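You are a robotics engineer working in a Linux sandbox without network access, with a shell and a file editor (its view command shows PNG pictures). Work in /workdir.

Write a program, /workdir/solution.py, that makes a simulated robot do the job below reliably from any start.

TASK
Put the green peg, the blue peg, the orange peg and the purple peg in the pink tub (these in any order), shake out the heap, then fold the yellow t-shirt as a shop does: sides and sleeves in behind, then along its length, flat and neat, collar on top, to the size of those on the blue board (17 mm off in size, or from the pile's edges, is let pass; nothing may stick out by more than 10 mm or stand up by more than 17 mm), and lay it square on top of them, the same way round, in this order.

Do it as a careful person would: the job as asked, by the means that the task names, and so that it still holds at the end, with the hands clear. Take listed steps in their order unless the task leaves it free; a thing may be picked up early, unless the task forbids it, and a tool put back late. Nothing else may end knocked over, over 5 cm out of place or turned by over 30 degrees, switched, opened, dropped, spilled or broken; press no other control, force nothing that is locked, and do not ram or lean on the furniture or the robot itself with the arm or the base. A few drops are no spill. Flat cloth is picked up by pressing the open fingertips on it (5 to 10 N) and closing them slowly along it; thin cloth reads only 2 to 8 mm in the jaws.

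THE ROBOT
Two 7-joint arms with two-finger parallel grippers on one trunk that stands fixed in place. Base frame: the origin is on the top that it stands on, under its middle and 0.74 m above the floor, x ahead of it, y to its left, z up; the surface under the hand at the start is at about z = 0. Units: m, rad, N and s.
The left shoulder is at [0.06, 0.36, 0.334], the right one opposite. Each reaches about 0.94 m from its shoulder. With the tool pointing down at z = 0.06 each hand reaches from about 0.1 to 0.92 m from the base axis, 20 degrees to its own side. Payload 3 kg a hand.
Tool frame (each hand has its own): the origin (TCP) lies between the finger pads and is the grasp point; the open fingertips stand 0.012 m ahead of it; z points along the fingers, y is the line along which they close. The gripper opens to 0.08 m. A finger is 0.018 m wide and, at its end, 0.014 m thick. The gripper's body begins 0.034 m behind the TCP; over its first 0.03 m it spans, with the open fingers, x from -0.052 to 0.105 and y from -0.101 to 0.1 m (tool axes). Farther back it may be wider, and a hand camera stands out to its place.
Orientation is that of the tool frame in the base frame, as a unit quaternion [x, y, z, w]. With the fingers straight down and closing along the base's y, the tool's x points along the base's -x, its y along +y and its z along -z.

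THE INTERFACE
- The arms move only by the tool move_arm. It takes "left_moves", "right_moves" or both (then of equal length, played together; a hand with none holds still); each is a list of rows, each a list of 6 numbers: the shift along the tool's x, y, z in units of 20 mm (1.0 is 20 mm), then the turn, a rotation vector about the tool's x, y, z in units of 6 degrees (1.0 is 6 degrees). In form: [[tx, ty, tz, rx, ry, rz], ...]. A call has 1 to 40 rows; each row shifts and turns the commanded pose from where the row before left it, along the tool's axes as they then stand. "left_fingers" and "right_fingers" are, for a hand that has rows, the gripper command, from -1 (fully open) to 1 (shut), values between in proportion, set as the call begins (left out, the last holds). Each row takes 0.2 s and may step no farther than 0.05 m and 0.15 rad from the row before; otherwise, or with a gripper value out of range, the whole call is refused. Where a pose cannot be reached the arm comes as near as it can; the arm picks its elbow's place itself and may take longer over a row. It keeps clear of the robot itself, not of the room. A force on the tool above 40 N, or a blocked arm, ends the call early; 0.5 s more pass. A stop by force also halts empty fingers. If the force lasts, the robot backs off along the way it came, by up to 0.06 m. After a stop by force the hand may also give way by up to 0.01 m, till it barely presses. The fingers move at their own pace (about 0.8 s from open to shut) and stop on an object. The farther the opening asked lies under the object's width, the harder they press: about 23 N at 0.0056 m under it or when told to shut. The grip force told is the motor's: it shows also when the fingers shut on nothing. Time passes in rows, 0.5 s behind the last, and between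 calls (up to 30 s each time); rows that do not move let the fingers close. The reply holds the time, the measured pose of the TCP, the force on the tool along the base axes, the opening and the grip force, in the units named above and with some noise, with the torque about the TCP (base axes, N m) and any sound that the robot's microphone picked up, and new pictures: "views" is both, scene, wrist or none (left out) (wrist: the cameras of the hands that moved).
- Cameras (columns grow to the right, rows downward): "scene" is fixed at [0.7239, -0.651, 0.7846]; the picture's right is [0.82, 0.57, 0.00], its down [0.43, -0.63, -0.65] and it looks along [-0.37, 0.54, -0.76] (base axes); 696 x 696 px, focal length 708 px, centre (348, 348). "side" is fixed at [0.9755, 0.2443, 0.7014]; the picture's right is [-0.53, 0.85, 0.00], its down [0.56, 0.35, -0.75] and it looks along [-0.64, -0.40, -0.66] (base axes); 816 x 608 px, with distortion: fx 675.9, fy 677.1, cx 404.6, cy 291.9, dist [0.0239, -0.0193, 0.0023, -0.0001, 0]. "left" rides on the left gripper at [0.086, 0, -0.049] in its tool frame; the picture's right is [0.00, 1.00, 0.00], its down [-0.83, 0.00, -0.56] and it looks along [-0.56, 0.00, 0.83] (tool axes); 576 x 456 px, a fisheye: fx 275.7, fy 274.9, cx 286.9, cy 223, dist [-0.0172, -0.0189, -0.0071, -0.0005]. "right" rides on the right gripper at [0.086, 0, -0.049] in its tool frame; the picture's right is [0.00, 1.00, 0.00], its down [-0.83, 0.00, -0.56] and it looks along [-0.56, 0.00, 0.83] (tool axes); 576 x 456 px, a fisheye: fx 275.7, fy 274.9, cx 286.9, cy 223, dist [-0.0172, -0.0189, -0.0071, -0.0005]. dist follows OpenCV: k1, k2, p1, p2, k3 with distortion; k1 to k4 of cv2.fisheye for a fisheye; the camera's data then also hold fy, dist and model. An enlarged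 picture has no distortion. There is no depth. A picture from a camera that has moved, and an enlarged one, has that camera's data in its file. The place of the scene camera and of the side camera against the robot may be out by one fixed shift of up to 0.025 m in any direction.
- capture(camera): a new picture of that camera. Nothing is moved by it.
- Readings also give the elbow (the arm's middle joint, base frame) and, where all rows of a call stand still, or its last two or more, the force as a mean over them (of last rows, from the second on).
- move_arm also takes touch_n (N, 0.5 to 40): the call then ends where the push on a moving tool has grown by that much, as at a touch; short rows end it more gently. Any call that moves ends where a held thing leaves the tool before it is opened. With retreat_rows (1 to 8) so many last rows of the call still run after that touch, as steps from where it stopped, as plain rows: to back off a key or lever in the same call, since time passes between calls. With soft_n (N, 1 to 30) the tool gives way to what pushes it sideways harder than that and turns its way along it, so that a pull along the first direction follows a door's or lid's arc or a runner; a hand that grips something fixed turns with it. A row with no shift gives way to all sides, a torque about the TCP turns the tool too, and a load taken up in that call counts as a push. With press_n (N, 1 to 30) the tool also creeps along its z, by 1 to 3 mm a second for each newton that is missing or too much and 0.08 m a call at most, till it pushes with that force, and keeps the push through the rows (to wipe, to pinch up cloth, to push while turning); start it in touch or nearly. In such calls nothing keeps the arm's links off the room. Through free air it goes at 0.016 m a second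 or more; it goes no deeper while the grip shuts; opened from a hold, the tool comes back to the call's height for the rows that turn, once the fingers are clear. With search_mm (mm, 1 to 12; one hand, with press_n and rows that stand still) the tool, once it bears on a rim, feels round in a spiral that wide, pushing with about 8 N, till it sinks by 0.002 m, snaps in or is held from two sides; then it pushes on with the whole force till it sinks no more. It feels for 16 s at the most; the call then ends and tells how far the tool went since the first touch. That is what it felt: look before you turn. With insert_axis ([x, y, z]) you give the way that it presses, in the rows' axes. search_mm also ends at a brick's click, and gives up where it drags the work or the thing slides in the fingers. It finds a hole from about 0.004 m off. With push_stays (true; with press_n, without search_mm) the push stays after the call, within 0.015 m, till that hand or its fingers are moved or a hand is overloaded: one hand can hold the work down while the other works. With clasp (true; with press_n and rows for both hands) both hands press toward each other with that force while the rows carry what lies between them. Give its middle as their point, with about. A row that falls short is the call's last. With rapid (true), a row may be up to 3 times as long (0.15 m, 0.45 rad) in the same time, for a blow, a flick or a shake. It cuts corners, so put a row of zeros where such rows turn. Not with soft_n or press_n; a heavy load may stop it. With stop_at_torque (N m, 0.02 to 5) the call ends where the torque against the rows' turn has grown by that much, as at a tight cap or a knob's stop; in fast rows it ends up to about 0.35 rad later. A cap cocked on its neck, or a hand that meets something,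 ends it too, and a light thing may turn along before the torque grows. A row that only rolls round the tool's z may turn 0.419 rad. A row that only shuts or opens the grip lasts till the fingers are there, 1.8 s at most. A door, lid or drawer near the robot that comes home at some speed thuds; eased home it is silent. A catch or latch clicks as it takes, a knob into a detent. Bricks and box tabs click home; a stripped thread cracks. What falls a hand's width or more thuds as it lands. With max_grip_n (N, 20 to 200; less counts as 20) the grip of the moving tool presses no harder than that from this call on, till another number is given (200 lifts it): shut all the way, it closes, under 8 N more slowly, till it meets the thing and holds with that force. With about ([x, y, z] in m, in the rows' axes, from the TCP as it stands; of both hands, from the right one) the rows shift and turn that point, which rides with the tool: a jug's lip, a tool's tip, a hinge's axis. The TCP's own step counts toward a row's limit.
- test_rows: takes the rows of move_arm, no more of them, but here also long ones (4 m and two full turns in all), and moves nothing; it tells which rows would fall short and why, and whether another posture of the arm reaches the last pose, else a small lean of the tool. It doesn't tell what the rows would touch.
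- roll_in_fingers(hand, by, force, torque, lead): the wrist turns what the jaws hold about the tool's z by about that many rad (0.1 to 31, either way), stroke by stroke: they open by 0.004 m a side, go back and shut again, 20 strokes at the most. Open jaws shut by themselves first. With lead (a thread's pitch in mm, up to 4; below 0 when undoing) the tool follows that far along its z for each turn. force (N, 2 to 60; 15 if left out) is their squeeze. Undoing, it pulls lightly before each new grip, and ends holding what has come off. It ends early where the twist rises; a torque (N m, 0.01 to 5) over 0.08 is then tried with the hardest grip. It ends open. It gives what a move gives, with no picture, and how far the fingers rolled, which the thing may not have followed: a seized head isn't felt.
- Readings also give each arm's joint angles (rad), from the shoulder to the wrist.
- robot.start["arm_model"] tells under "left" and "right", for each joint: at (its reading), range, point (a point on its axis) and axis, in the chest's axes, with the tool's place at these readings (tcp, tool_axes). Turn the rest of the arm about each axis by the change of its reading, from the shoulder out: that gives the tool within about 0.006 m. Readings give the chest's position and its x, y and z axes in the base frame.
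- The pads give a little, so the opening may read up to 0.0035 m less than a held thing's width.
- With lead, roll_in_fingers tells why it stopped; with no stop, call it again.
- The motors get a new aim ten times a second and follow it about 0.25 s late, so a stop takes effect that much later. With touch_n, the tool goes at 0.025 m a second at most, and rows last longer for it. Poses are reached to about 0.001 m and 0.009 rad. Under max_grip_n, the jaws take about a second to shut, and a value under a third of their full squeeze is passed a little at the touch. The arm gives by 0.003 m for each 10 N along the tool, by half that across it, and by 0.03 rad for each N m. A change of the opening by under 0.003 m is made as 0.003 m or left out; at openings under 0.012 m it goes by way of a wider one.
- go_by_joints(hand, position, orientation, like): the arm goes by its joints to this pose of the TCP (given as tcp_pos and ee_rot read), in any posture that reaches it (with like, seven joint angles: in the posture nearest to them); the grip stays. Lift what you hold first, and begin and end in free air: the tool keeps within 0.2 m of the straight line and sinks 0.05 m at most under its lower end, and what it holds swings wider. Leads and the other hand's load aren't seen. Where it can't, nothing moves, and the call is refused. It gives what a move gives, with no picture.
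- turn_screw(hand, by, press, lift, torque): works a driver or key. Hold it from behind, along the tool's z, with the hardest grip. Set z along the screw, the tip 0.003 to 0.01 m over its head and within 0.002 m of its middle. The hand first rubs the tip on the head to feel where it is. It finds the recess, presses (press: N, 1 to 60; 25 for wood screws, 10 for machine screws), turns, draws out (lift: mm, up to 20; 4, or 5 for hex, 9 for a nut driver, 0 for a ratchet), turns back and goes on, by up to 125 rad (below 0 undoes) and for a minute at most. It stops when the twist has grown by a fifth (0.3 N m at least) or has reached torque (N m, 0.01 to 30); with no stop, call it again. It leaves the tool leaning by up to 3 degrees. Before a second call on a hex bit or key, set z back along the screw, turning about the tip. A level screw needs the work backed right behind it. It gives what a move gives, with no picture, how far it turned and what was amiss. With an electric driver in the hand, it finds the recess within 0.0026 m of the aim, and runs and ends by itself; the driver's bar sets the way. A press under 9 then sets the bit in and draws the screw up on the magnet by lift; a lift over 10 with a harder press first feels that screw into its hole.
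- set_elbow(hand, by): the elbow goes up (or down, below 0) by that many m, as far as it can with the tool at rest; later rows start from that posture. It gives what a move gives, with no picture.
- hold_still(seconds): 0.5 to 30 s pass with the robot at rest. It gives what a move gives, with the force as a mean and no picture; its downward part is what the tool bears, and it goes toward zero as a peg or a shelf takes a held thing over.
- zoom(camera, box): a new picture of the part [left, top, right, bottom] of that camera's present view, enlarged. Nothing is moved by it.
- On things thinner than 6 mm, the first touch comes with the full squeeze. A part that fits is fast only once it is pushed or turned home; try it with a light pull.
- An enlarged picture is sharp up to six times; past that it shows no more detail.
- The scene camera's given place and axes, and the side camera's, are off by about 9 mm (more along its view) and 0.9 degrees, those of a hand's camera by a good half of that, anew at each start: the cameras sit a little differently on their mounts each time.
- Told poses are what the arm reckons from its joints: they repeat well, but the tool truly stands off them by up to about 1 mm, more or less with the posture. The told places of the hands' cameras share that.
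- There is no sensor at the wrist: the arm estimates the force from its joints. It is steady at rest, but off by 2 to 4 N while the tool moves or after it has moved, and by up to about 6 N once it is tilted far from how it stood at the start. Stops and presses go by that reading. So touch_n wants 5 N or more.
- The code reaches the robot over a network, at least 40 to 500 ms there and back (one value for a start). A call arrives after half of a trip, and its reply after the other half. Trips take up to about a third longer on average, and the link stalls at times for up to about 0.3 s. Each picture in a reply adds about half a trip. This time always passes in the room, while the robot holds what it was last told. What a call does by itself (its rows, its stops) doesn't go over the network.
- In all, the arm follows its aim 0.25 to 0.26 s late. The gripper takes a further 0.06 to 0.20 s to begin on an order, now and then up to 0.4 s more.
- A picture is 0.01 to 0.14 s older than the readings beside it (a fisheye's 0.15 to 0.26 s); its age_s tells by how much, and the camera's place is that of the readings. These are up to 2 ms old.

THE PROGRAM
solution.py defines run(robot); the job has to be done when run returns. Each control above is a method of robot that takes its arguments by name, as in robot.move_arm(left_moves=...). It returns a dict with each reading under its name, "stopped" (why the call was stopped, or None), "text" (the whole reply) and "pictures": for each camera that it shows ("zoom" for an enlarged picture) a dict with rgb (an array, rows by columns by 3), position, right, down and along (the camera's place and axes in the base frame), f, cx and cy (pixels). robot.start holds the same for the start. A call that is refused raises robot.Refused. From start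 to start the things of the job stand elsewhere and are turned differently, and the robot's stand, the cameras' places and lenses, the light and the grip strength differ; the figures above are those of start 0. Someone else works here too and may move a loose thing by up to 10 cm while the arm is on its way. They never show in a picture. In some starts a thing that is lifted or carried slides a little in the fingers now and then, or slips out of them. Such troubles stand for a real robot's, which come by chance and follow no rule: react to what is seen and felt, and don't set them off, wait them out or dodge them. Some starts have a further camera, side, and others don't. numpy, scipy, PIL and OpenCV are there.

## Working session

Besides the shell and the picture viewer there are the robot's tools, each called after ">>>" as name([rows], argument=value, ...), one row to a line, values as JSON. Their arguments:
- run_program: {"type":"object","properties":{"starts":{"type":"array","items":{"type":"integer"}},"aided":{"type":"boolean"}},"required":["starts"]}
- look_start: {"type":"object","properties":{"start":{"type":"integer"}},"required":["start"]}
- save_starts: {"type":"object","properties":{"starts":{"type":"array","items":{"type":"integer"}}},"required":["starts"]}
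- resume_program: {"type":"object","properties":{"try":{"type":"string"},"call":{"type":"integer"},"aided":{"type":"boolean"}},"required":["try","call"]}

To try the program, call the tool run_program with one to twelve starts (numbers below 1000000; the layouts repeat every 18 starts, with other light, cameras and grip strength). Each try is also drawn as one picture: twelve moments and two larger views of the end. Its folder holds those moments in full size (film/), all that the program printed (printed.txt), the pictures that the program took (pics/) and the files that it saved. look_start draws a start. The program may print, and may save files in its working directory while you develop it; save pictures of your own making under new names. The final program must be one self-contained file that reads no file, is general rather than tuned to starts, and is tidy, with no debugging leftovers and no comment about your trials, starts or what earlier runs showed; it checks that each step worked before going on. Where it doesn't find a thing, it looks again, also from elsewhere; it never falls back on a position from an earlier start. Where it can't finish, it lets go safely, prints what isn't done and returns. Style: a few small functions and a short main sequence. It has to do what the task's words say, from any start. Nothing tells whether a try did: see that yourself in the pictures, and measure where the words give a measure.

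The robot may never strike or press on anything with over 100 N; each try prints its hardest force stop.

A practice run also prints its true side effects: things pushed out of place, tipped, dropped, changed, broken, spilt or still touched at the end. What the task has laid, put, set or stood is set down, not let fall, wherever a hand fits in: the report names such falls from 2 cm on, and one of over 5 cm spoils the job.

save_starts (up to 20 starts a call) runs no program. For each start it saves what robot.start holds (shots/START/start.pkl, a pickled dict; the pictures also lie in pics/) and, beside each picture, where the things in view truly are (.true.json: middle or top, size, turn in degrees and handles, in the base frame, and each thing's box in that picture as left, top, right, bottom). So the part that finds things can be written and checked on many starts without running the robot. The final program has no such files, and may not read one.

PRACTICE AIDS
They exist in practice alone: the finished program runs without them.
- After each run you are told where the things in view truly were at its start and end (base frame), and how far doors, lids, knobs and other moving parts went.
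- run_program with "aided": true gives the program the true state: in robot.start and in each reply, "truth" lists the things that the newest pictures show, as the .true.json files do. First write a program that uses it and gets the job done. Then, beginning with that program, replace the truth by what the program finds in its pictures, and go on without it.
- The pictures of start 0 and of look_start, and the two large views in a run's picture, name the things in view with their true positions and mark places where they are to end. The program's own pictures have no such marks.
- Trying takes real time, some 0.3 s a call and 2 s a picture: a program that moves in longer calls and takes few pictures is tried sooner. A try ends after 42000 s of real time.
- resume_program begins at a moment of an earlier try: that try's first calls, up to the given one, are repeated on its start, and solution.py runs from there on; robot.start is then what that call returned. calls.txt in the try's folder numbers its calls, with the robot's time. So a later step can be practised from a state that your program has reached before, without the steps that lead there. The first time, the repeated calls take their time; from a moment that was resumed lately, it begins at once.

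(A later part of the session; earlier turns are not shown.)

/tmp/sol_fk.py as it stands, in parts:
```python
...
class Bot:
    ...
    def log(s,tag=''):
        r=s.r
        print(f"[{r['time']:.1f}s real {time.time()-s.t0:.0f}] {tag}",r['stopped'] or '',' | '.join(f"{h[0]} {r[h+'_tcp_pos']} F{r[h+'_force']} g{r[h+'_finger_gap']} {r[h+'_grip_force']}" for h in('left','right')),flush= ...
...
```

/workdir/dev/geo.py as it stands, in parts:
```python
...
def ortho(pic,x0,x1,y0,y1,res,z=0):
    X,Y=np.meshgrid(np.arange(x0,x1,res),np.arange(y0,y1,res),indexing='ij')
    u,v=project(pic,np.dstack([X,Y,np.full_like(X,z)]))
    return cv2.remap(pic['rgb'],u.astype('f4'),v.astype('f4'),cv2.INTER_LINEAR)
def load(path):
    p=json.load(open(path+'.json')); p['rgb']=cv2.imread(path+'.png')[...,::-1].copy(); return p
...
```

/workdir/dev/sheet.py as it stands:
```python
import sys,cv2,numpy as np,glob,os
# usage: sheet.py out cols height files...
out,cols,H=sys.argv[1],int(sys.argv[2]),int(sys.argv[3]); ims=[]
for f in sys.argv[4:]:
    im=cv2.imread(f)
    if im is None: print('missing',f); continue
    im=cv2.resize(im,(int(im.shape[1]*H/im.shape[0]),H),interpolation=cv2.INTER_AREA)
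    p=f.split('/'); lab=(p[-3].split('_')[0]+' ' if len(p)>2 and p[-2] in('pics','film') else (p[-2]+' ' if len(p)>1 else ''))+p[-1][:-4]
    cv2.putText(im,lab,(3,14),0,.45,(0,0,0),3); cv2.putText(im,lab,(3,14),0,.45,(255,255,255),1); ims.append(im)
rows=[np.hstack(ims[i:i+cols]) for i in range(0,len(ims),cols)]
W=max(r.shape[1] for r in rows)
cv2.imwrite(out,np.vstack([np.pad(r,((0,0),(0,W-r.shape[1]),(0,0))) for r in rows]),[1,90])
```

>>> resume_program(try="006_start0", call=36, aided=true)

```text
start 0: the program ran to its end; ended at 212 s after 28 calls; force stops 1, the hardest at 60 N; side effects: none; picture: runs/008_start0/film.png
truly, at the start (base frame, m): green peg middle [0.622, 0.008, 0.009], turned 157.0 degrees; tub top [0.553, -0.319, 0.004], turned 114.0 degrees; blue peg middle [0.556, 0.096, 0.009], turned 135.0 degrees; orange peg middle [0.479, 0.177, 0.009], turned 149.0 degrees; purple peg middle [0.545, -0.037, 0.009], turned -84.0 degrees; yellow t-shirt middle [0.464, -0.528, 0.032], its own corners (two of the hem, then the upper outer ends) [[0.522, -0.473, 0.001], [0.471, -0.526, 0.001], [0.362, -0.484, 0.001], [0.555, -0.551, 0.001]], the middle of its top edge [0.385, -0.565, 0.005], 21% lying open; pink tub middle [0.553, -0.319, 0.028], turned 114.0 degrees; washing basin middle [0.765, -0.215, 0.03], turned 133.0 degrees
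truly, at the end (base frame, m): green peg middle [0.536, -0.31, 0.013], turned 68.0 degrees; tub top [0.553, -0.319, 0.004], turned 114.0 degrees; blue peg middle [0.569, -0.325, 0.013], turned 69.0 degrees; orange peg middle [0.544, -0.337, 0.03], turned -21.0 degrees; purple peg middle [0.559, -0.302, 0.03], turned 159.0 degrees; yellow t-shirt middle [0.441, -0.049, 0.012], its own corners (two of the hem, then the upper outer ends) [[0.498, 0.119, 0.031], [0.569, 0.038, 0.04], [0.407, -0.176, 0.05], [0.346, -0.102, 0.028]], the middle of its top edge [0.296, -0.183, 0.002], 37% lying open; pink tub middle [0.553, -0.319, 0.028], turned 114.0 degrees
flat {'name': 'yellow t-shirt', 'centre': [0.425, -0.051, 0.007], 'corners': [[0.669, -0.03, 0.018], [0.441, 0.194, 0.015], [0.191, 0.017, 0.017], [0.462, -0.273, 0.02]], 'top_z': 0.031, 'own_corners': [[0.432, 0.188, 0.012], [0.654, -0.032, 0.007], [0.466, -0.263, 0.019], [0.192, 0.007, 0.012]], 'lies_open': 0.83, 'neck': [0.296, -0.199, 0.004]} 827.3420345783234
side [[0.495, 0.109, 0.031], [0.656, -0.032, 0.008], [0.465, -0.262, 0.019], [0.355, -0.125, 0.029]] 0.039 1274.7088294029236
side [[0.498, 0.119, 0.031], [0.569, 0.038, 0.04], [0.407, -0.176, 0.05], [0.346, -0.102, 0.028]] 0.063 1598.6678092479706
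```

>>> resume_program(try="006_start36", call=36, aided=true)

```text
start 36: the program ran to its end; ended at 170 s after 28 calls; force stops 4, the hardest at 101 N; side effects: none; picture: runs/009_start36/film.png
truly, at the start (base frame, m): green peg middle [0.622, 0.008, 0.009], turned 157.0 degrees; tub top [0.553, -0.319, 0.004], turned 114.0 degrees; blue peg middle [0.556, 0.096, 0.009], turned 135.0 degrees; orange peg middle [0.479, 0.177, 0.009], turned 149.0 degrees; purple peg middle [0.545, -0.037, 0.009], turned -84.0 degrees; yellow t-shirt middle [0.464, -0.528, 0.032], its own corners (two of the hem, then the upper outer ends) [[0.522, -0.473, 0.001], [0.471, -0.526, 0.001], [0.362, -0.484, 0.001], [0.555, -0.551, 0.001]], the middle of its top edge [0.385, -0.565, 0.005], 21% lying open; pink tub middle [0.553, -0.319, 0.028], turned 114.0 degrees; folded white t-shirt middle [0.262, 0.258, 0.039], turned 135.0 degrees
truly, at the end (base frame, m): green peg middle [0.529, -0.312, 0.013], turned 68.0 degrees; tub top [0.553, -0.319, 0.004], turned 114.0 degrees; blue peg middle [0.572, -0.324, 0.013], turned 69.0 degrees; orange peg middle [0.544, -0.336, 0.03], turned -21.0 degrees; purple peg middle [0.562, -0.304, 0.03], turned 159.0 degrees; yellow t-shirt middle [0.396, 0.005, 0.013], its own corners (two of the hem, then the upper outer ends) [[0.267, -0.163, 0.002], [0.567, -0.13, 0.002], [0.564, 0.113, 0.001], [0.221, -0.024, 0.001]], the middle of its top edge [0.393, 0.05, 0.002], 56% lying open; pink tub middle [0.553, -0.319, 0.028], turned 114.0 degrees
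flat {'name': 'yellow t-shirt', 'centre': [0.396, 0.005, 0.013], 'corners': [[0.571, 0.122, 0.004], [0.219, 0.042, 0.01], [0.267, -0.163, 0.002], [0.567, -0.13, 0.002]], 'top_z': 0.055, 'own_corners': [[0.267, -0.163, 0.002], [0.567, -0.13, 0.002], [0.564, 0.113, 0.001], [0.221, -0.024, 0.001]], 'lies_open': 0.56, 'neck': [0.393, 0.05, 0.002]} 369.72513365745544
side [[0.267, -0.163, 0.002], [0.567, -0.13, 0.002], [0.564, 0.113, 0.001], [0.221, -0.024, 0.001]] 0.055 430.7900903224945
side [[0.267, -0.163, 0.002], [0.567, -0.13, 0.002], [0.564, 0.113, 0.001], [0.221, -0.024, 0.001]] 0.055 478.7405869960785
```

```bash
ls -la --time-style=full-iso /workdir/runs | tail -4
```

```text
drwxr-xr-x  4 agent agent 4096 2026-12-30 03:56:22.370485902 +0000 007_start72
drwxr-xr-x  4 agent agent 4096 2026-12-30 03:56:53.238484516 +0000 007_start90
drwxr-xr-x  4 agent agent 4096 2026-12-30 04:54:26.554329431 +0000 008_start0
drwxr-xr-x  4 agent agent 4096 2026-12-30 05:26:38.766242658 +0000 009_start36
```

```bash
cd /workdir
grep -av SHIRT runs/008_start0/log.txt | cut -c1-260; echo; grep -av SHIRT runs/009_start36/log.txt | cut -c1-260 | sed -n 1,30p; ls runs/008_start0/pics | grep png | tr '\n' ' '
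```

```text
offsets {'left': 180, 'right': 0}
[113.5s real 38] down err{'left': [-1.1, -0.1, 1.3], 'right': [-1.1, -1.6, 1.3]} stopped in row 17 (right hand): the force on the tool passed its limit at 60 N (the readings are from after the stop); the commanded pose is now the measured one l [0.5433, 0.0269
     ['stops so far: 1, the hardest at 60 N', 'stopped in row 17 (right hand): the force on the tool passed its limit at 60 N (the readings are from after the stop); the commanded pose is now the measured one']
[119.3s real 169] shut err{'left': [-0.1, -0.2, 0.0], 'right': [0.4, -0.4, 0.2]}  l [0.5432, 0.0267, 0.0148] F[1.5, -0.1, 1.5] g0.0054 3.9 | r [0.3572, -0.1932, 0.015] F[0.4, 0.0, 1.3] g0.0043 6.3
     ['stops so far: 1, the hardest at 60 N']
[123.9s real 263] lift err{'left': [-1.1, 0.3, 0.7], 'right': [-2.0, 1.1, -1.3]}  l [0.5084, 0.0755, 0.5007] F[-0.3, 1.9, -1.0] g0.0054 2.9 | r [0.2663, -0.06, 0.4987] F[0.2, -2.1, 0.2] g0.0043 5.3
     ['stops so far: 1, the hardest at 60 N']
[127.8s real 336] put err{'left': [0.7, 0.6, -1.7], 'right': [0.2, -0.9, 1.0]}  l [0.5551, -0.1145, 0.0203] F[0.7, -0.3, 0.2] g0.0053 3.4 | r [0.2802, -0.1545, 0.023] F[1.3, -2.0, -0.6] g0.0043 5.2
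     ['stops so far: 1, the hardest at 60 N']
[130.2s real 374] letgo err{'left': [0.4, 0.9, 0.5], 'right': [-0.4, 1.0, -0.9]}  l [0.5555, -0.1136, 0.1208] F[0.6, -1.2, -1.0] g0.0502 0.0 | r [0.2798, -0.1535, 0.1221] F[-0.2, 0.5, 1.7] g0.0496 0.0
     ['stops so far: 1, the hardest at 60 N']
offsets {'left': 180, 'right': 0}
[136.9s real 399] swap err{'left': [0.2, -0.3, 0.1], 'right': [0.4, 0.4, -0.5]}  l [0.2265, 0.0563, 0.1701] F[0.8, -0.2, -1.3] g0.0502 0.1 | r [0.5519, -0.2683, 0.1695] F[-1.1, 0.1, 1.3] g0.0496 0.0
     ['stops so far: 1, the hardest at 60 N']
[140.3s real 421] down err{'left': [-0.5, 0.5, 1.2], 'right': [0.8, -0.2, 1.3]}  l [0.2814, -0.1521, 0.0147] F[2.0, -0.1, 4.9] g0.0452 0.3 | r [0.5569, -0.1207, 0.0148] F[-0.3, 0.4, 5.1] g0.0447 0.1
     ['stops so far: 1, the hardest at 60 N']
[142.2s real 471] shut err{'left': [0.4, -0.2, 0.0], 'right': [0.0, 0.9, 0.0]}  l [0.2818, -0.1523, 0.0147] F[2.1, 0.3, 5.3] g0.0039 22.9 | r [0.5569, -0.1198, 0.0148] F[-0.7, 1.2, 4.5] g0.0043 22.8
     ['stops so far: 1, the hardest at 60 N']
[146.0s real 551] lift err{'left': [-0.2, -0.9, -1.8], 'right': [-1.3, -0.2, -0.1]}  l [0.2766, 0.0051, 0.5182] F[-0.2, -0.7, -2.1] g0.0039 23.8 | r [0.4714, -0.1901, 0.5199] F[0.7, -1.3, -0.2] g0.0043 23.3
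     ['stops so far: 1, the hardest at 60 N']
[148.3s real 597] shake err{'left': [0.3, 0.2, 0.5], 'right': [0.0, -0.9, 0.0]}  l [0.2769, 0.0053, 0.5187] F[0.8, -1.3, 1.0] g0.0039 23.0 | r [0.4714, -0.191, 0.5199] F[0.5, -0.1, 0.1] g0.0043 23.1
     ['stops so far: 1, the hardest at 60 N']
[151.2s real 656]  err{'left': [0.3, -0.2, -0.1], 'right': [-0.4, 0.3, -1.7]}  l [0.1056, -0.1621, 0.5199] F[1.3, 0.3, -0.1] g0.0039 23.2 | r [0.3044, -0.361, 0.5183] F[-0.4, 1.7, -0.8] g0.0043 22.8
     ['stops so far: 1, the hardest at 60 N']
[156.3s real 770] lay err{'left': [0.1, 2.9, 2.0], 'right': [2.3, 1.5, 3.0]}  l [0.4449, 0.1804, 0.022] F[1.9, -1.5, 0.8] g0.0039 22.9 | r [0.6465, -0.0204, 0.023] F[-1.4, -0.6, 2.3] g0.0043 22.7
     ['stops so far: 1, the hardest at 60 N']
[158.4s real 806] letgo err{'left': [-0.1, 0.6, -0.5], 'right': [-0.1, 0.4, -0.1]}  l [0.4448, 0.181, 0.0715] F[0.1, 0.4, -0.1] g0.0503 0.1 | r [0.6464, -0.02, 0.0729] F[-1.2, 0.2, 1.4] g0.0502 0.1
     ['stops so far: 1, the hardest at 60 N']
[162.6s real 823] look err{'left': [1.2, -0.9, 0.3], 'right': [-1.2, -0.4, -1.4]}  l [0.4296, -0.0681, 0.4786] F[1.9, -0.2, -1.1] g0.0503 0.0 | r [0.3488, -0.5504, 0.2986] F[0.7, 0.2, 1.5] g0.0502 0.0
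     ['stops so far: 1, the hardest at 60 N']
[169.1s real 853] down err{'left': [-0.5, -0.4, 2.4], 'right': [-3.4, 0.4, 1.7]}  l [0.4326, 0.1692, 0.0159] F[-1.1, -0.7, 7.1] g0.0451 0.0 | r [0.2183, 0.0077, 0.0152] F[-0.2, -0.7, 4.3] g0.0451 0.0
     ['stops so far: 1, the hardest at 60 N']
[174.9s real 982] shut err{'left': [0.4, -0.3, 0.1], 'right': [0.5, -0.5, -0.3]}  l [0.433, 0.1689, 0.016] F[-0.3, -0.2, 9.8] g0.0068 7.0 | r [0.2188, 0.0072, 0.0149] F[1.4, 0.6, 4.7] g0.0043 23.2
     ['stops so far: 1, the hardest at 60 N']
[178.1s real 1058] fold err{'left': [-0.6, 0.2, -0.8], 'right': [0.2, 0.7, -0.1]}  l [0.5116, 0.0992, 0.0227] F[1.1, 0.6, 6.8] g0.0061 6.0 | r [0.3753, -0.1287, 0.0234] F[-0.9, 0.9, 1.6] g0.0043 23.3
     ['stops so far: 1, the hardest at 60 N']
[185.9s real 1240] letgo err{'left': [0.7, 0.7, -2.3], 'right': [-0.6, 0.1, -0.5]}  l [0.5123, 0.0999, 0.0704] F[1.1, -1.1, -1.6] g0.0401 0.1 | r [0.3747, -0.1286, 0.0729] F[-1.8, -0.3, 0.6] g0.0401 0.0
     ['stops so far: 1, the hardest at 60 N']
[190.9s real 1271] look err{'left': [0.6, 0.1, -0.3], 'right': [0.1, 0.6, 0.0]}  l [0.429, -0.0671, 0.478] F[-1.1, -0.1, 0.4] g0.0401 0.1 | r [0.3501, -0.5494, 0.3] F[1.0, -1.5, 2.5] g0.0401 0.0
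     ['stops so far: 1, the hardest at 60 N']
[196.2s real 1302] down err{'left': [0.7, 0.2, 3.1], 'right': [-1.4, 1.3, 3.2]}  l [0.6383, -0.0329, 0.0166] F[-1.1, 0.4, 5.7] g0.0451 0.1 | r [0.4605, -0.2311, 0.0167] F[-2.1, -0.7, 10.3] g0.0449 0.1
     ['stops so far: 1, the hardest at 60 N']
[199.0s real 1373] shut err{'left': [-0.7, -0.3, 0.1], 'right': [0.8, 1.5, 0.6]}  l [0.6376, -0.0332, 0.0167] F[-0.6, -1.9, 5.6] g0.0048 14.1 | r [0.4613, -0.2296, 0.0173] F[1.4, 3.7, 10.7] g0.0065 11.7
     ['stops so far: 1, the hardest at 60 N']
[202.2s real 1461] fold err{'left': [0.1, 0.3, -1.0], 'right': [-0.3, -1.8, -1.3]}  l [0.5563, 0.0399, 0.0225] F[-1.4, -1.2, 2.9] g0.0043 22.6 | r [0.3779, -0.1596, 0.0222] F[2.6, 3.1, 9.3] g0.0046 23.4
     ['stops so far: 1, the hardest at 60 N']
[206.2s real 1569] letgo err{'left': [0.2, 0.4, -1.1], 'right': [-0.4, -0.5, -3.0]}  l [0.5565, 0.0403, 0.0714] F[0.5, 0.4, -1.9] g0.0401 0.0 | r [0.3775, -0.1601, 0.0692] F[-1.9, -1.4, -0.5] g0.0396 0.0
     ['stops so far: 1, the hardest at 60 N']
[210.5s real 1593] look err{'left': [0.6, 0.8, 0.4], 'right': [-0.9, -1.6, -1.9]}  l [0.429, -0.0664, 0.4787] F[0.3, 1.2, -1.1] g0.0401 0.1 | r [0.3491, -0.5516, 0.2981] F[-0.7, -0.3, -0.6] g0.0396 0.1
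     ['stops so far: 1, the hardest at 60 N']

offsets {'left': -90, 'right': 90}
[112.2s real 28] down err{'left': [-0.9, -0.9, 1.5], 'right': [-0.2, -0.4, 1.2]}  l [0.5566, 0.0443, 0.015] F[-0.5, 1.1, 6.2] g0.0449 0.0 | r [0.3828, -0.1776, 0.0147] F[-1.0, -2.2, 8.6] g0.0449 0.1
[114.8s real 93] shut err{'left': [-0.7, -1.0, 0.1], 'right': [0.7, 1.2, 0.0]}  l [0.5559, 0.0433, 0.0151] F[-1.8, -1.3, 3.2] g0.0026 22.6 | r [0.3835, -0.1764, 0.0147] F[1.9, 2.2, 8.9] g0.0034 32.9
[118.4s real 172] lift err{'left': [1.6, -1.6, -1.4], 'right': [3.5, 1.7, -2.3]}  l [0.5063, 0.0775, 0.4986] F[-0.3, 1.6, -1.6] g0.0026 22.8 | r [0.2766, -0.0632, 0.4977] F[-0.4, 0.9, -0.1] g0.0033 32.9
[122.6s real 256] put err{'left': [-0.4, -0.9, 0.5], 'right': [0.5, -1.0, -0.1]}  l [0.5518, -0.1163, 0.0225] F[-1.9, 1.1, -0.6] g0.0025 22.6 | r [0.2827, -0.1543, 0.0219] F[-1.5, 0.0, 0.3] g0.0032 33.2
[124.6s real 279] letgo err{'left': [-0.4, 0.8, -50.3], 'right': [-0.1, -0.4, -72.7]}  l [0.5514, -0.1155, 0.0722] F[-0.1, 1.7, -1.7] g0.0498 0.1 | r [0.2826, -0.1547, 0.0492] F[-1.6, -1.6, 0.1] g0.0502 0.0
     ["right hand out of reach, approached as far as the arm can: row 3 (row 3: the arm would meet the robot's body; short by 0.023 m and 0.0 rad)"]
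offsets {'left': 90, 'right': -90}
[125.7s real 286] swap err{'left': [300.3, -131.5, -86.5], 'right': [-268.7, 112.7, -120.2]}  l [0.5266, -0.0749, 0.0835] F[0.3, 0.8, -0.6] g0.0498 0.2 | r [0.2828, -0.156, 0.0498] F[-1.6, -0.1, 0.3] g0.0502 0.0
     ["right hand out of reach, approached as far as the arm can: row 1 (row 1: the arm would meet the robot's body; short by 0.03 m and 0.035 rad)"]
[128.0s real 294] down err{'left': [219.0, 64.0, 78.8], 'right': [-236.5, -32.7, 48.7]} stopped in row 3 (left hand): the force on the tool passed its limit at 101 N (the readings are from after the stop) (hand on the other arm); the commanded pose is now the 
     ['left hand out of reach, approached as far as the arm can: row 2 (row 2: the arm would meet the other arm; short by 0.011 m and 0.0 rad)', 'stops so far: 1, the hardest at 101 N', 'stopped in row 3 (left hand): the force on the tool passed its limit at 1
[130.4s real 303] shut err{'left': [-0.1, 0.1, -0.5], 'right': [-0.3, -0.1, -0.3]}  l [0.4969, -0.0846, 0.0918] F[1.4, -0.9, 0.3] g0.0 24.5 | r [0.3164, -0.1512, 0.0619] F[-1.2, -0.4, -1.0] g0.0 7.1
     ['stops so far: 1, the hardest at 101 N']
[132.0s real 310] lift err{'left': [184.4, -74.8, -400.1], 'right': [-118.3, 51.6, -428.0]} stopped in row 3 (right hand): the force on the tool passed its limit at 59 N (the readings are from after the stop) (hand on the other arm); the commanded pose is now 
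     ['left hand out of reach, approached as far as the arm can: row 2 (row 2: the arm would meet the other arm; short by 0.011 m and 0.0 rad)', 'right hand out of reach, approached as far as the arm can: row 2 (row 2: the arm would meet the other arm; short b
[134.1s real 315] shake err{'left': [-0.1, 0.3, 0.7], 'right': [-0.6, 0.0, 0.3]}  l [0.4627, -0.07, 0.1206] F[0.7, 0.8, 0.2] g0.0 24.8 | r [0.3523, -0.1367, 0.0923] F[-2.0, -1.1, -1.7] g0.0 0.1
     ['stops so far: 2, the hardest at 101 N']
[135.5s real 323]  err{'left': [333.3, 81.3, -357.8], 'right': [33.3, 208.1, -388.8]} stopped in row 3 (right hand): the force on the tool passed its limit at 61 N (the readings are from after the stop) (hand on the other arm); the commanded pose is now the me
     ['stops so far: 3, the hardest at 101 N', 'stopped in row 3 (right hand): the force on the tool passed its limit at 61 N (the readings are from after the stop) (hand on the other arm); the commanded pose is now the measured one']
[138.8s real 335] lay err{'left': [0.2, -15.2, 14.0], 'right': [-23.3, -16.7, 7.5]} stopped in row 10 (right hand): the force on the tool passed its limit at 40 N (the readings are from after the stop); the commanded pose is now the measured one l [0.4465, 0.1
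     ['stops so far: 4, the hardest at 101 N', 'stopped in row 10 (right hand): the force on the tool passed its limit at 40 N (the readings are from after the stop); the commanded pose is now the measured one']
[140.6s real 343] letgo err{'left': [-1.1, -0.4, -0.8], 'right': [1.3, -0.5, 0.7]}  l [0.4454, 0.1604, 0.0832] F[1.1, 0.3, -1.5] g0.0497 0.0 | r [0.6206, -0.0376, 0.0782] F[-1.7, -0.5, 0.2] g0.0505 0.1
     ['stops so far: 4, the hardest at 101 N']
[145.1s real 365] look err{'left': [0.4, -0.9, -0.1], 'right': [1.8, -0.4, 0.4]}  l [0.4288, -0.0681, 0.4782] F[0.2, 0.6, -0.2] g0.0497 0.2 | r [0.3518, -0.5504, 0.3004] F[-1.4, 0.2, -0.2] g0.0505 0.1
     ['stops so far: 4, the hardest at 101 N']
[149.7s real 385] down err{'left': [-61.5, 24.9, 285.3], 'right': [-97.0, -320.2, 196.1]} stopped in row 9 (left hand): the arm was blocked (arm near the other arm); the commanded pose is now the measured one l [0.491, -0.0938, 0.2988] F[0.7, 1.5, -0.4] g0.044
     ['left hand out of reach, approached as far as the arm can: row 9 (row 9: the arm would meet the other arm; short by 0.018 m and 0.035 rad)', 'right hand out of reach, approached as far as the arm can: row 9 (row 9: the arm would meet the other arm; short
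[152.1s real 397] shut err{'left': [0.3, 0.4, 0.3], 'right': [0.1, -1.3, 0.7]}  l [0.4913, -0.0934, 0.2991] F[0.7, 1.6, -1.0] g0.0 7.2 | r [0.4477, -0.231, 0.2103] F[-1.3, -0.8, -0.7] g0.0 18.8
     ['stops so far: 5, the hardest at 101 N']
054_left.png 057_left.png 057_right.png 058_scene.png 061_left.png 061_right.png 061_scene.png 063_left.png 063_right.png 064_scene.png 066_left.png 066_right.png 066_scene.png 069_left.png 069_right.png 069_scene.png 070_zoom.png 072_left.png 072_right.png 074_scene.png 076_left.png 076_right.png 076_scene.png 077_zoom.png 079_left.png 079_right.png 080_scene.png 082_left.png 082_right.png 082_scene.png 083_zoom.png 
```

View /workdir/runs/008_start0/film.png

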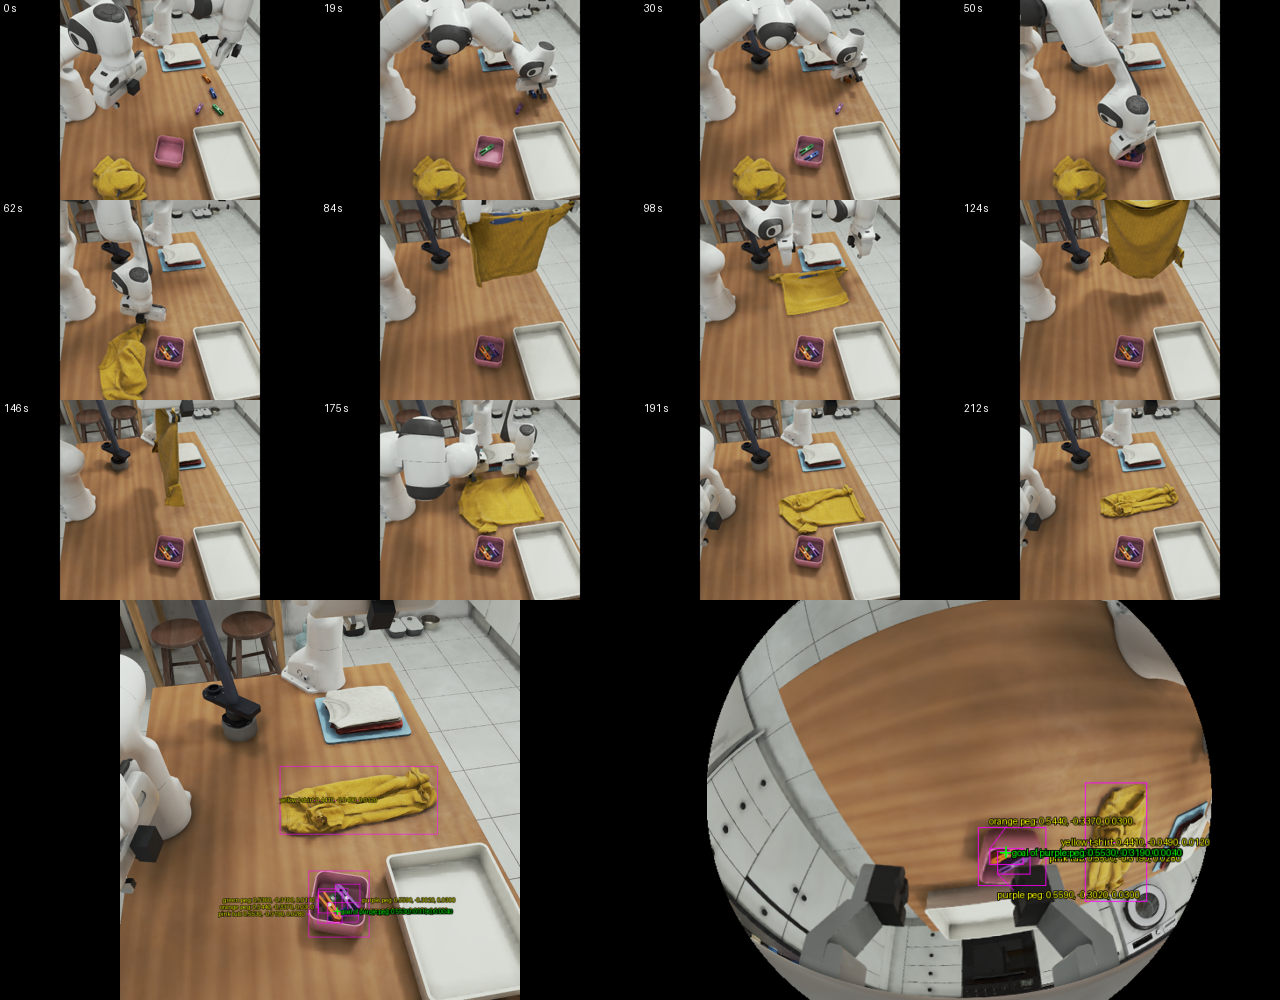

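```bash
cd /workdir; python3 dev/sheet.py dev/v/a.jpg 3 520 runs/008_start0/pics/{070_zoom,077_zoom,083_zoom,066_scene,074_scene,080_scene}.png; grep -a SHIRT runs/008_start0/log.txt | cut -c1-400 | sed -n '2p;4p;5p;6p'
```

```text
   SHIRT {'centre': [0.395, 0.026, 0.287], 'corners': [[0.509, 0.161, 0.162], [0.221, -0.033, 0.158], [0.225, -0.076, 0.164], [0.565, 0.109, 0.177]], 'top_z': 0.508, 'own_corners': [[0.257, -0.066, 0.486], [0.516, 0.078, 0.49], [0.554, 0.117, 0.179], [0.222, -0.067, 0.155]], 'lies_open': 0.18, 'neck': [0.411, 0.029, 0.089]}
   SHIRT {'centre': [0.386, -0.096, 0.313], 'corners': [[0.534, -0.189, 0.184], [0.298, 0.046, 0.18], [0.239, 0.004, 0.195], [0.474, -0.242, 0.195]], 'top_z': 0.529, 'own_corners': [[0.268, 0.012, 0.508], [0.479, -0.199, 0.507], [0.484, -0.231, 0.197], [0.245, 0.012, 0.185]], 'lies_open': 0.16, 'neck': [0.39, -0.104, 0.114]}
   SHIRT {'centre': [0.21, -0.268, 0.312], 'corners': [[0.353, -0.368, 0.178], [0.102, -0.129, 0.182], [0.055, -0.17, 0.198], [0.294, -0.419, 0.193]], 'top_z': 0.53, 'own_corners': [[0.097, -0.155, 0.51], [0.312, -0.37, 0.505], [0.304, -0.409, 0.195], [0.06, -0.162, 0.188]], 'lies_open': 0.14, 'neck': [0.203, -0.28, 0.111]}
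   SHIRT {'centre': [0.425, -0.051, 0.007], 'corners': [[0.669, -0.03, 0.018], [0.441, 0.194, 0.015], [0.191, 0.017, 0.017], [0.462, -0.273, 0.02]], 'top_z': 0.031, 'own_corners': [[0.432, 0.188, 0.012], [0.654, -0.032, 0.007], [0.466, -0.263, 0.019], [0.192, 0.007, 0.012]], 'lies_open': 0.83, 'neck': [0.296, -0.199, 0.004]}
```

View /workdir/dev/v/a.jpg

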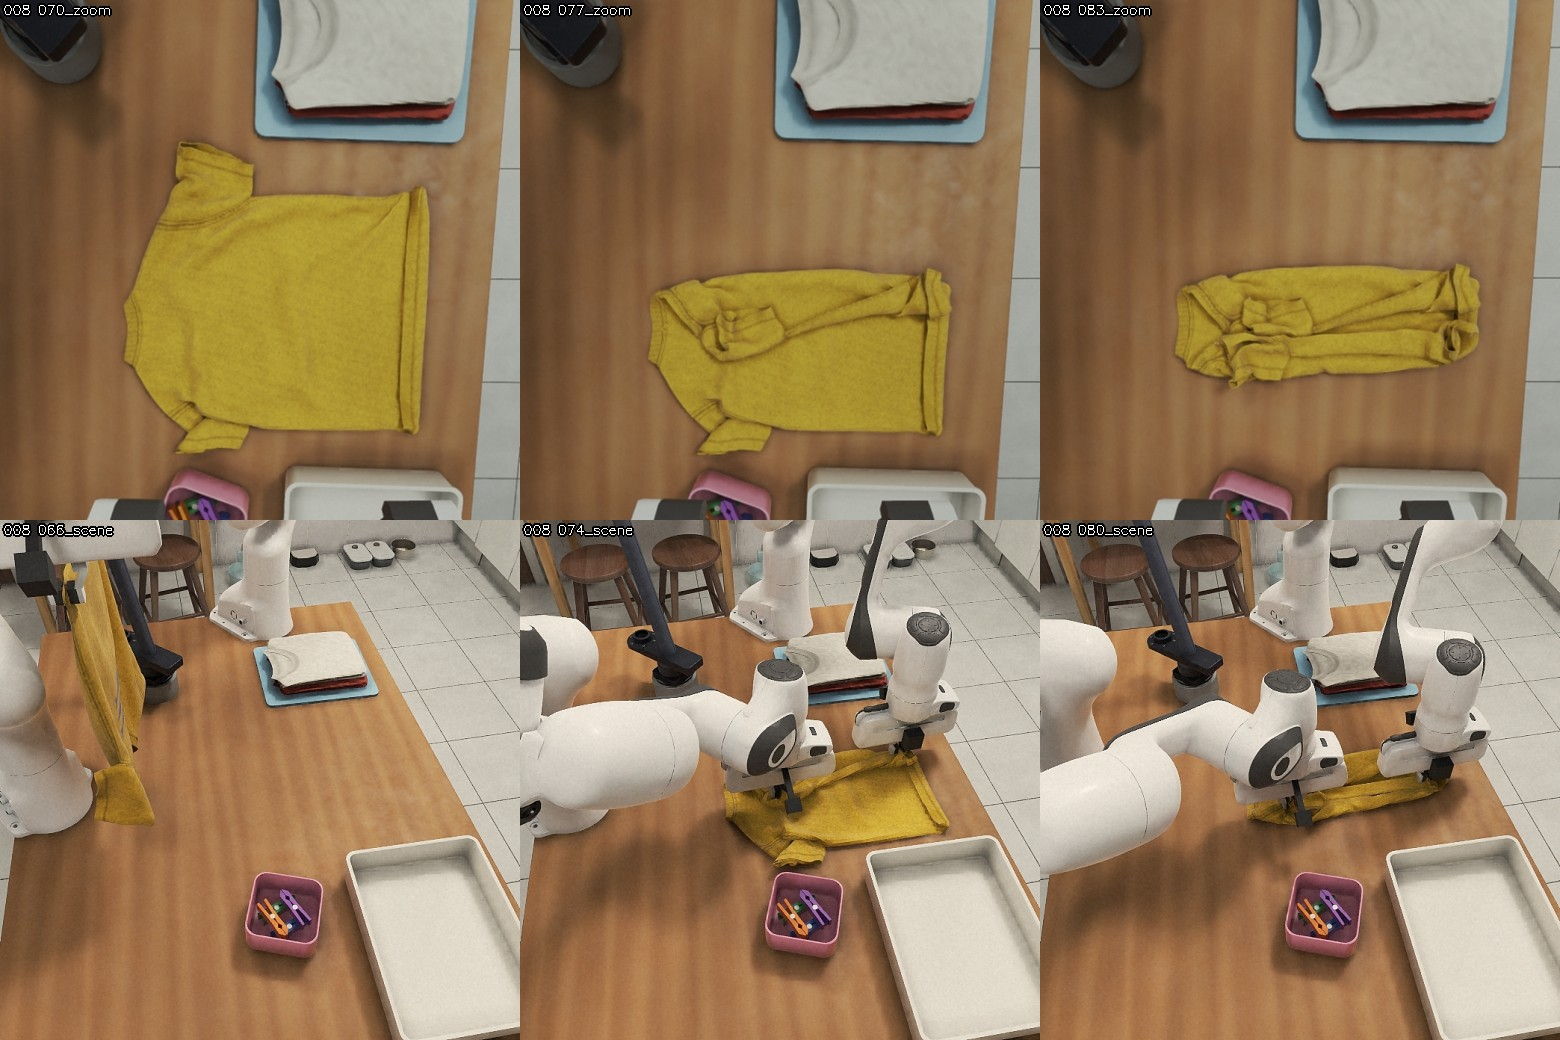

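```bash
cd /workdir; python3 - <<'E'
import cv2,numpy as np
R='runs/008_start0/pics/'
def crop(f,b,H=480):
    im=cv2.imread(R+f+'.png')[b[1]:b[3],b[0]:b[2]]; return cv2.resize(im,(int(im.shape[1]*H/im.shape[0]),H),interpolation=cv2.INTER_CUBIC)
a=np.hstack([crop('069_scene',(240,260,580,480)),crop('076_scene',(240,260,580,480))])
b=np.hstack([crop(f,(130,150,450,400),290) for f in('057_left','063_left','072_left','072_right')])
W=max(a.shape[1],b.shape[1]); cv2.imwrite('dev/v/a.jpg',np.vstack([np.pad(x,((0,0),(0,W-x.shape[1]),(0,0))) for x in(a,b)]))
E
```

```text
(no output)
```

View /workdir/dev/v/a.jpg

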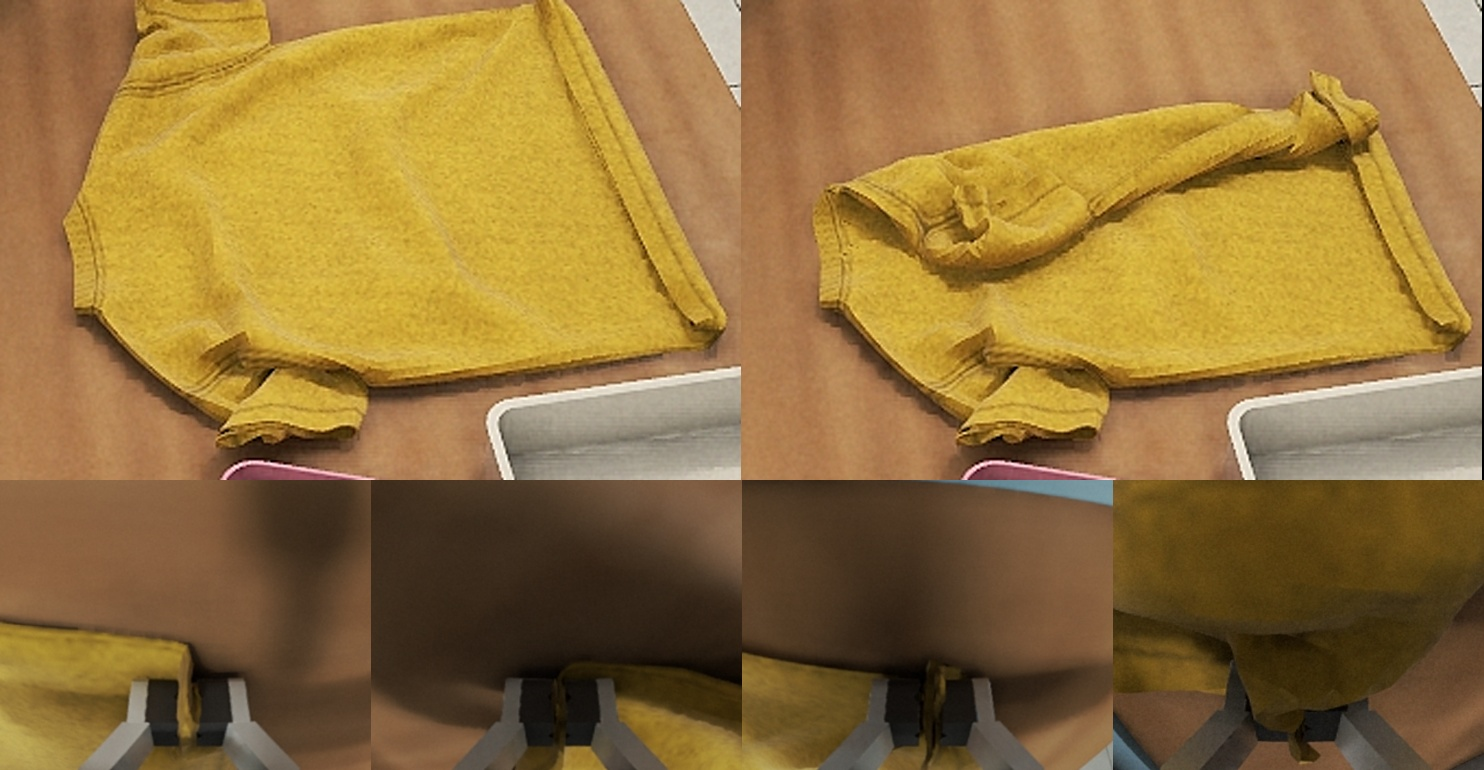

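```bash
cd /workdir
cat > dev/lay.py <<'E'
import json,glob,numpy as np,cv2,pickle
def things(n):
    d={}
    for f in glob.glob(f'/workdir/shots/{n}/pics/*.true.json'):
        for t in json.load(open(f))['things']: d[t['name']]=t
    for f in glob.glob('/workdir/runs/004_start*/survey.pkl'):
        if int(f.split('start')[1].split('/')[0])%18==n:
            for r in pickle.load(open(f,'rb')):
                for t in r['truth']: d[t['name']]=t
    return d
def rect(t):
    a=np.radians(t['yaw']); e=np.array([np.cos(a),np.sin(a)]); f=np.array([-e[1],e[0]]); c=np.array(t['centre'][:2]); s=t['size']
    return np.array([c+e*s[0]/2*i+f*s[1]/2*j for i,j in((1,1),(1,-1),(-1,-1),(-1,1))])
if __name__=='__main__':
    uv=lambda p:np.array([p[...,0]+p[...,1],p[...,1]-p[...,0]]).T/2**.5
    for n in range(18):
        T=things(n); s=f'{n:2d}'
        if n==5: continue
        for k in('pink tub','washing basin','laundry board'):
            if k not in T: s+=f' | {k[-5:]} ?'; continue
            q=uv(rect(T[k])); two=q[np.argsort(q[:,1])][(slice(0,2) if k[0]=='l' else slice(2,4))]; two=two[np.argsort(two[:,0])]
            s+=f" | {k[-5:]} "+' '.join(f'({a:.3f},{b:.3f})' for a,b in two)
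        print(s)
E
python3 dev/lay.py
```

```text
 0 | k tub (0.134,-0.546) (0.237,-0.585) | basin (0.284,-0.544) (0.504,-0.552) | board (0.237,-0.111) (0.497,-0.120)
 1 | k tub (0.119,-0.575) (0.229,-0.573) | basin (0.248,-0.532) (0.468,-0.532) | board ?
 2 | k tub (0.118,-0.599) (0.227,-0.586) | basin ? | board ?
 3 | k tub (0.013,-0.574) (0.117,-0.540) | basin (0.214,-0.491) (0.434,-0.491) | board (0.074,-0.080) (0.323,-0.156)
 4 | k tub (0.020,-0.615) (0.130,-0.615) | basin (0.161,-0.553) (0.380,-0.530) | board (0.067,-0.103) (0.318,-0.170)
 6 | k tub (0.103,-0.577) (0.205,-0.536) | basin (0.273,-0.515) (0.493,-0.522) | board ?
 7 | k tub (0.132,-0.544) (0.233,-0.587) | basin ? | board ?
 8 | k tub (0.022,-0.615) (0.132,-0.615) | basin (0.186,-0.594) (0.406,-0.594) | board (0.071,-0.078) (0.317,-0.163)
 9 | k tub (0.135,-0.560) (0.243,-0.581) | basin (0.268,-0.506) (0.488,-0.490) | board ?
10 | k tub (0.093,-0.577) (0.198,-0.543) | basin ? | board ?
11 | k tub (0.104,-0.585) (0.213,-0.568) | basin (0.247,-0.524) (0.467,-0.521) | board (0.228,-0.164) (0.463,-0.054)
12 | k tub (0.120,-0.611) (0.230,-0.605) | basin (0.270,-0.515) (0.487,-0.481) | board (0.171,-0.128) (0.430,-0.146)
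13 | k tub (0.103,-0.581) (0.213,-0.575) | basin (0.246,-0.523) (0.466,-0.508) | board (0.265,-0.160) (0.500,-0.050)
14 | k tub (0.038,-0.553) (0.146,-0.574) | basin (0.195,-0.529) (0.415,-0.529) | board ?
15 | k tub (0.102,-0.578) (0.211,-0.563) | basin ? | board ?
16 | k tub (0.134,-0.587) (0.244,-0.598) | basin ? | board ?
17 | k tub (0.109,-0.587) (0.217,-0.566) | basin ? | board (0.124,-0.055) (0.363,-0.157)
```

```bash
cd /workdir
python3 - <<'E'
import pickle,numpy as np
S=pickle.load(open('runs/004_start18/survey.pkl','rb')); r=S[0]
print({k:(v if k!='rgb' else v.shape) for k,v in r['pictures']['left'].items()})
print([k for k in r]); s=pickle.load(open('shots/0/start.pkl','rb'))
m=s['arm_model']['right']; print(m)
import json; print(json.load(open('runs/008_start0/pics/070_zoom.json')))
E
cat > dev/cal.py <<'E'
import sys,pickle,time,numpy as np,cv2,itertools
sys.path.insert(0,'dev'); from geo import *
from scipy.spatial.transform import Rotation as Rot
S=pickle.load(open('runs/004_start21/survey.pkl','rb')); outs=[]
for r in S:
  for h in('left','right'):
    im=ortho(r['pictures'][h],0.05,0.85,-0.5,0.5,0.002).astype('f4')
    g=np.log(im.sum(2)+20); g=cv2.GaussianBlur(g,(0,0),1.5)-cv2.GaussianBlur(g,(0,0),8)
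    outs.append(np.clip(128+g*2500,0,255).astype('u1'))
cv2.imwrite('dev/v/a.jpg',np.vstack([np.hstack(outs[:2]),np.hstack(outs[2:])]))
E
python3 dev/cal.py
```

```text
{'position': array([0.359 , 0.2194, 0.7007]), 'right': array([ 0.0013,  1.    , -0.0011]), 'down': array([ 9.604e-01, -9.000e-04,  2.785e-01]), 'along': array([ 0.2785, -0.0015, -0.9604]), 'f': 275.7, 'cx': 286.9, 'cy': 223.0, 'fy': 274.9, 'dist': array([-0.0172, -0.0189, -0.0071, -0.0005]), 'model': 'fisheye', 'age_s': 0.227, 'rgb': (456, 576, 3)}
['stopped', 'text', 'time', 'left_tcp_pos', 'left_ee_rot', 'left_force', 'left_torque', 'left_finger_gap', 'left_grip_force', 'left_joint angles', 'left_elbow', 'right_tcp_pos', 'right_ee_rot', 'right_force', 'right_torque', 'right_finger_gap', 'right_grip_force', 'right_joint angles', 'right_elbow', "left joints allow a turn about the tool's z of", "right joints allow a turn about the tool's z of", 'chest position', 'chest axes', 'truth', 'pictures']
{'at': [-0.03142, -0.65642, 0.06824, 2.77839, 0.048, 1.01892, -0.00279], 'range': [[-2.86234, 2.86234], [-1.72788, 1.72788], [-2.86234, 2.86234], [0.10472, 3.03687], [-2.86234, 2.86234], [-0.57596, 3.12414], [-3.64774, 2.07694]], 'point': [[0.06, -0.36, 0.0], [0.06, -0.36, 0.0], [-0.1328, -0.354, 0.2504], [-0.0674, -0.3504, 0.3006], [0.3028, -0.3474, 0.1695], [0.3028, -0.3474, 0.1695], [0.3908, -0.3477, 0.0625]], 'axis': [[0.0, 0.0, 1.0], [0.0314, 0.9995, 0.0], [-0.61, 0.0191, 0.7922], [-0.0228, 0.9989, -0.0416], [0.8516, -0.0025, -0.5241], [0.0024, 1.0, -0.0008], [0.0002, -0.0008, -1.0]], 'slides': [False, False, False, False, False, False, False], 'tcp': [0.3909, -0.3478, -0.0375], 'tool_axes': [[-1.0, -0.0004, -0.0002], [-0.0004, 1.0, -0.0008], [0.0002, -0.0008, -1.0]]}
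{'position': [0.391, -0.0287, 0.5606], 'right': [0.7023, 0.7119, 0.0021], 'down': [0.7041, -0.6951, 0.1455], 'along': [0.1051, -0.1006, -0.9894], 'f': 463.9, 'cx': 292.9, 'cy': 378.3, 'age_s': 0.18}
```

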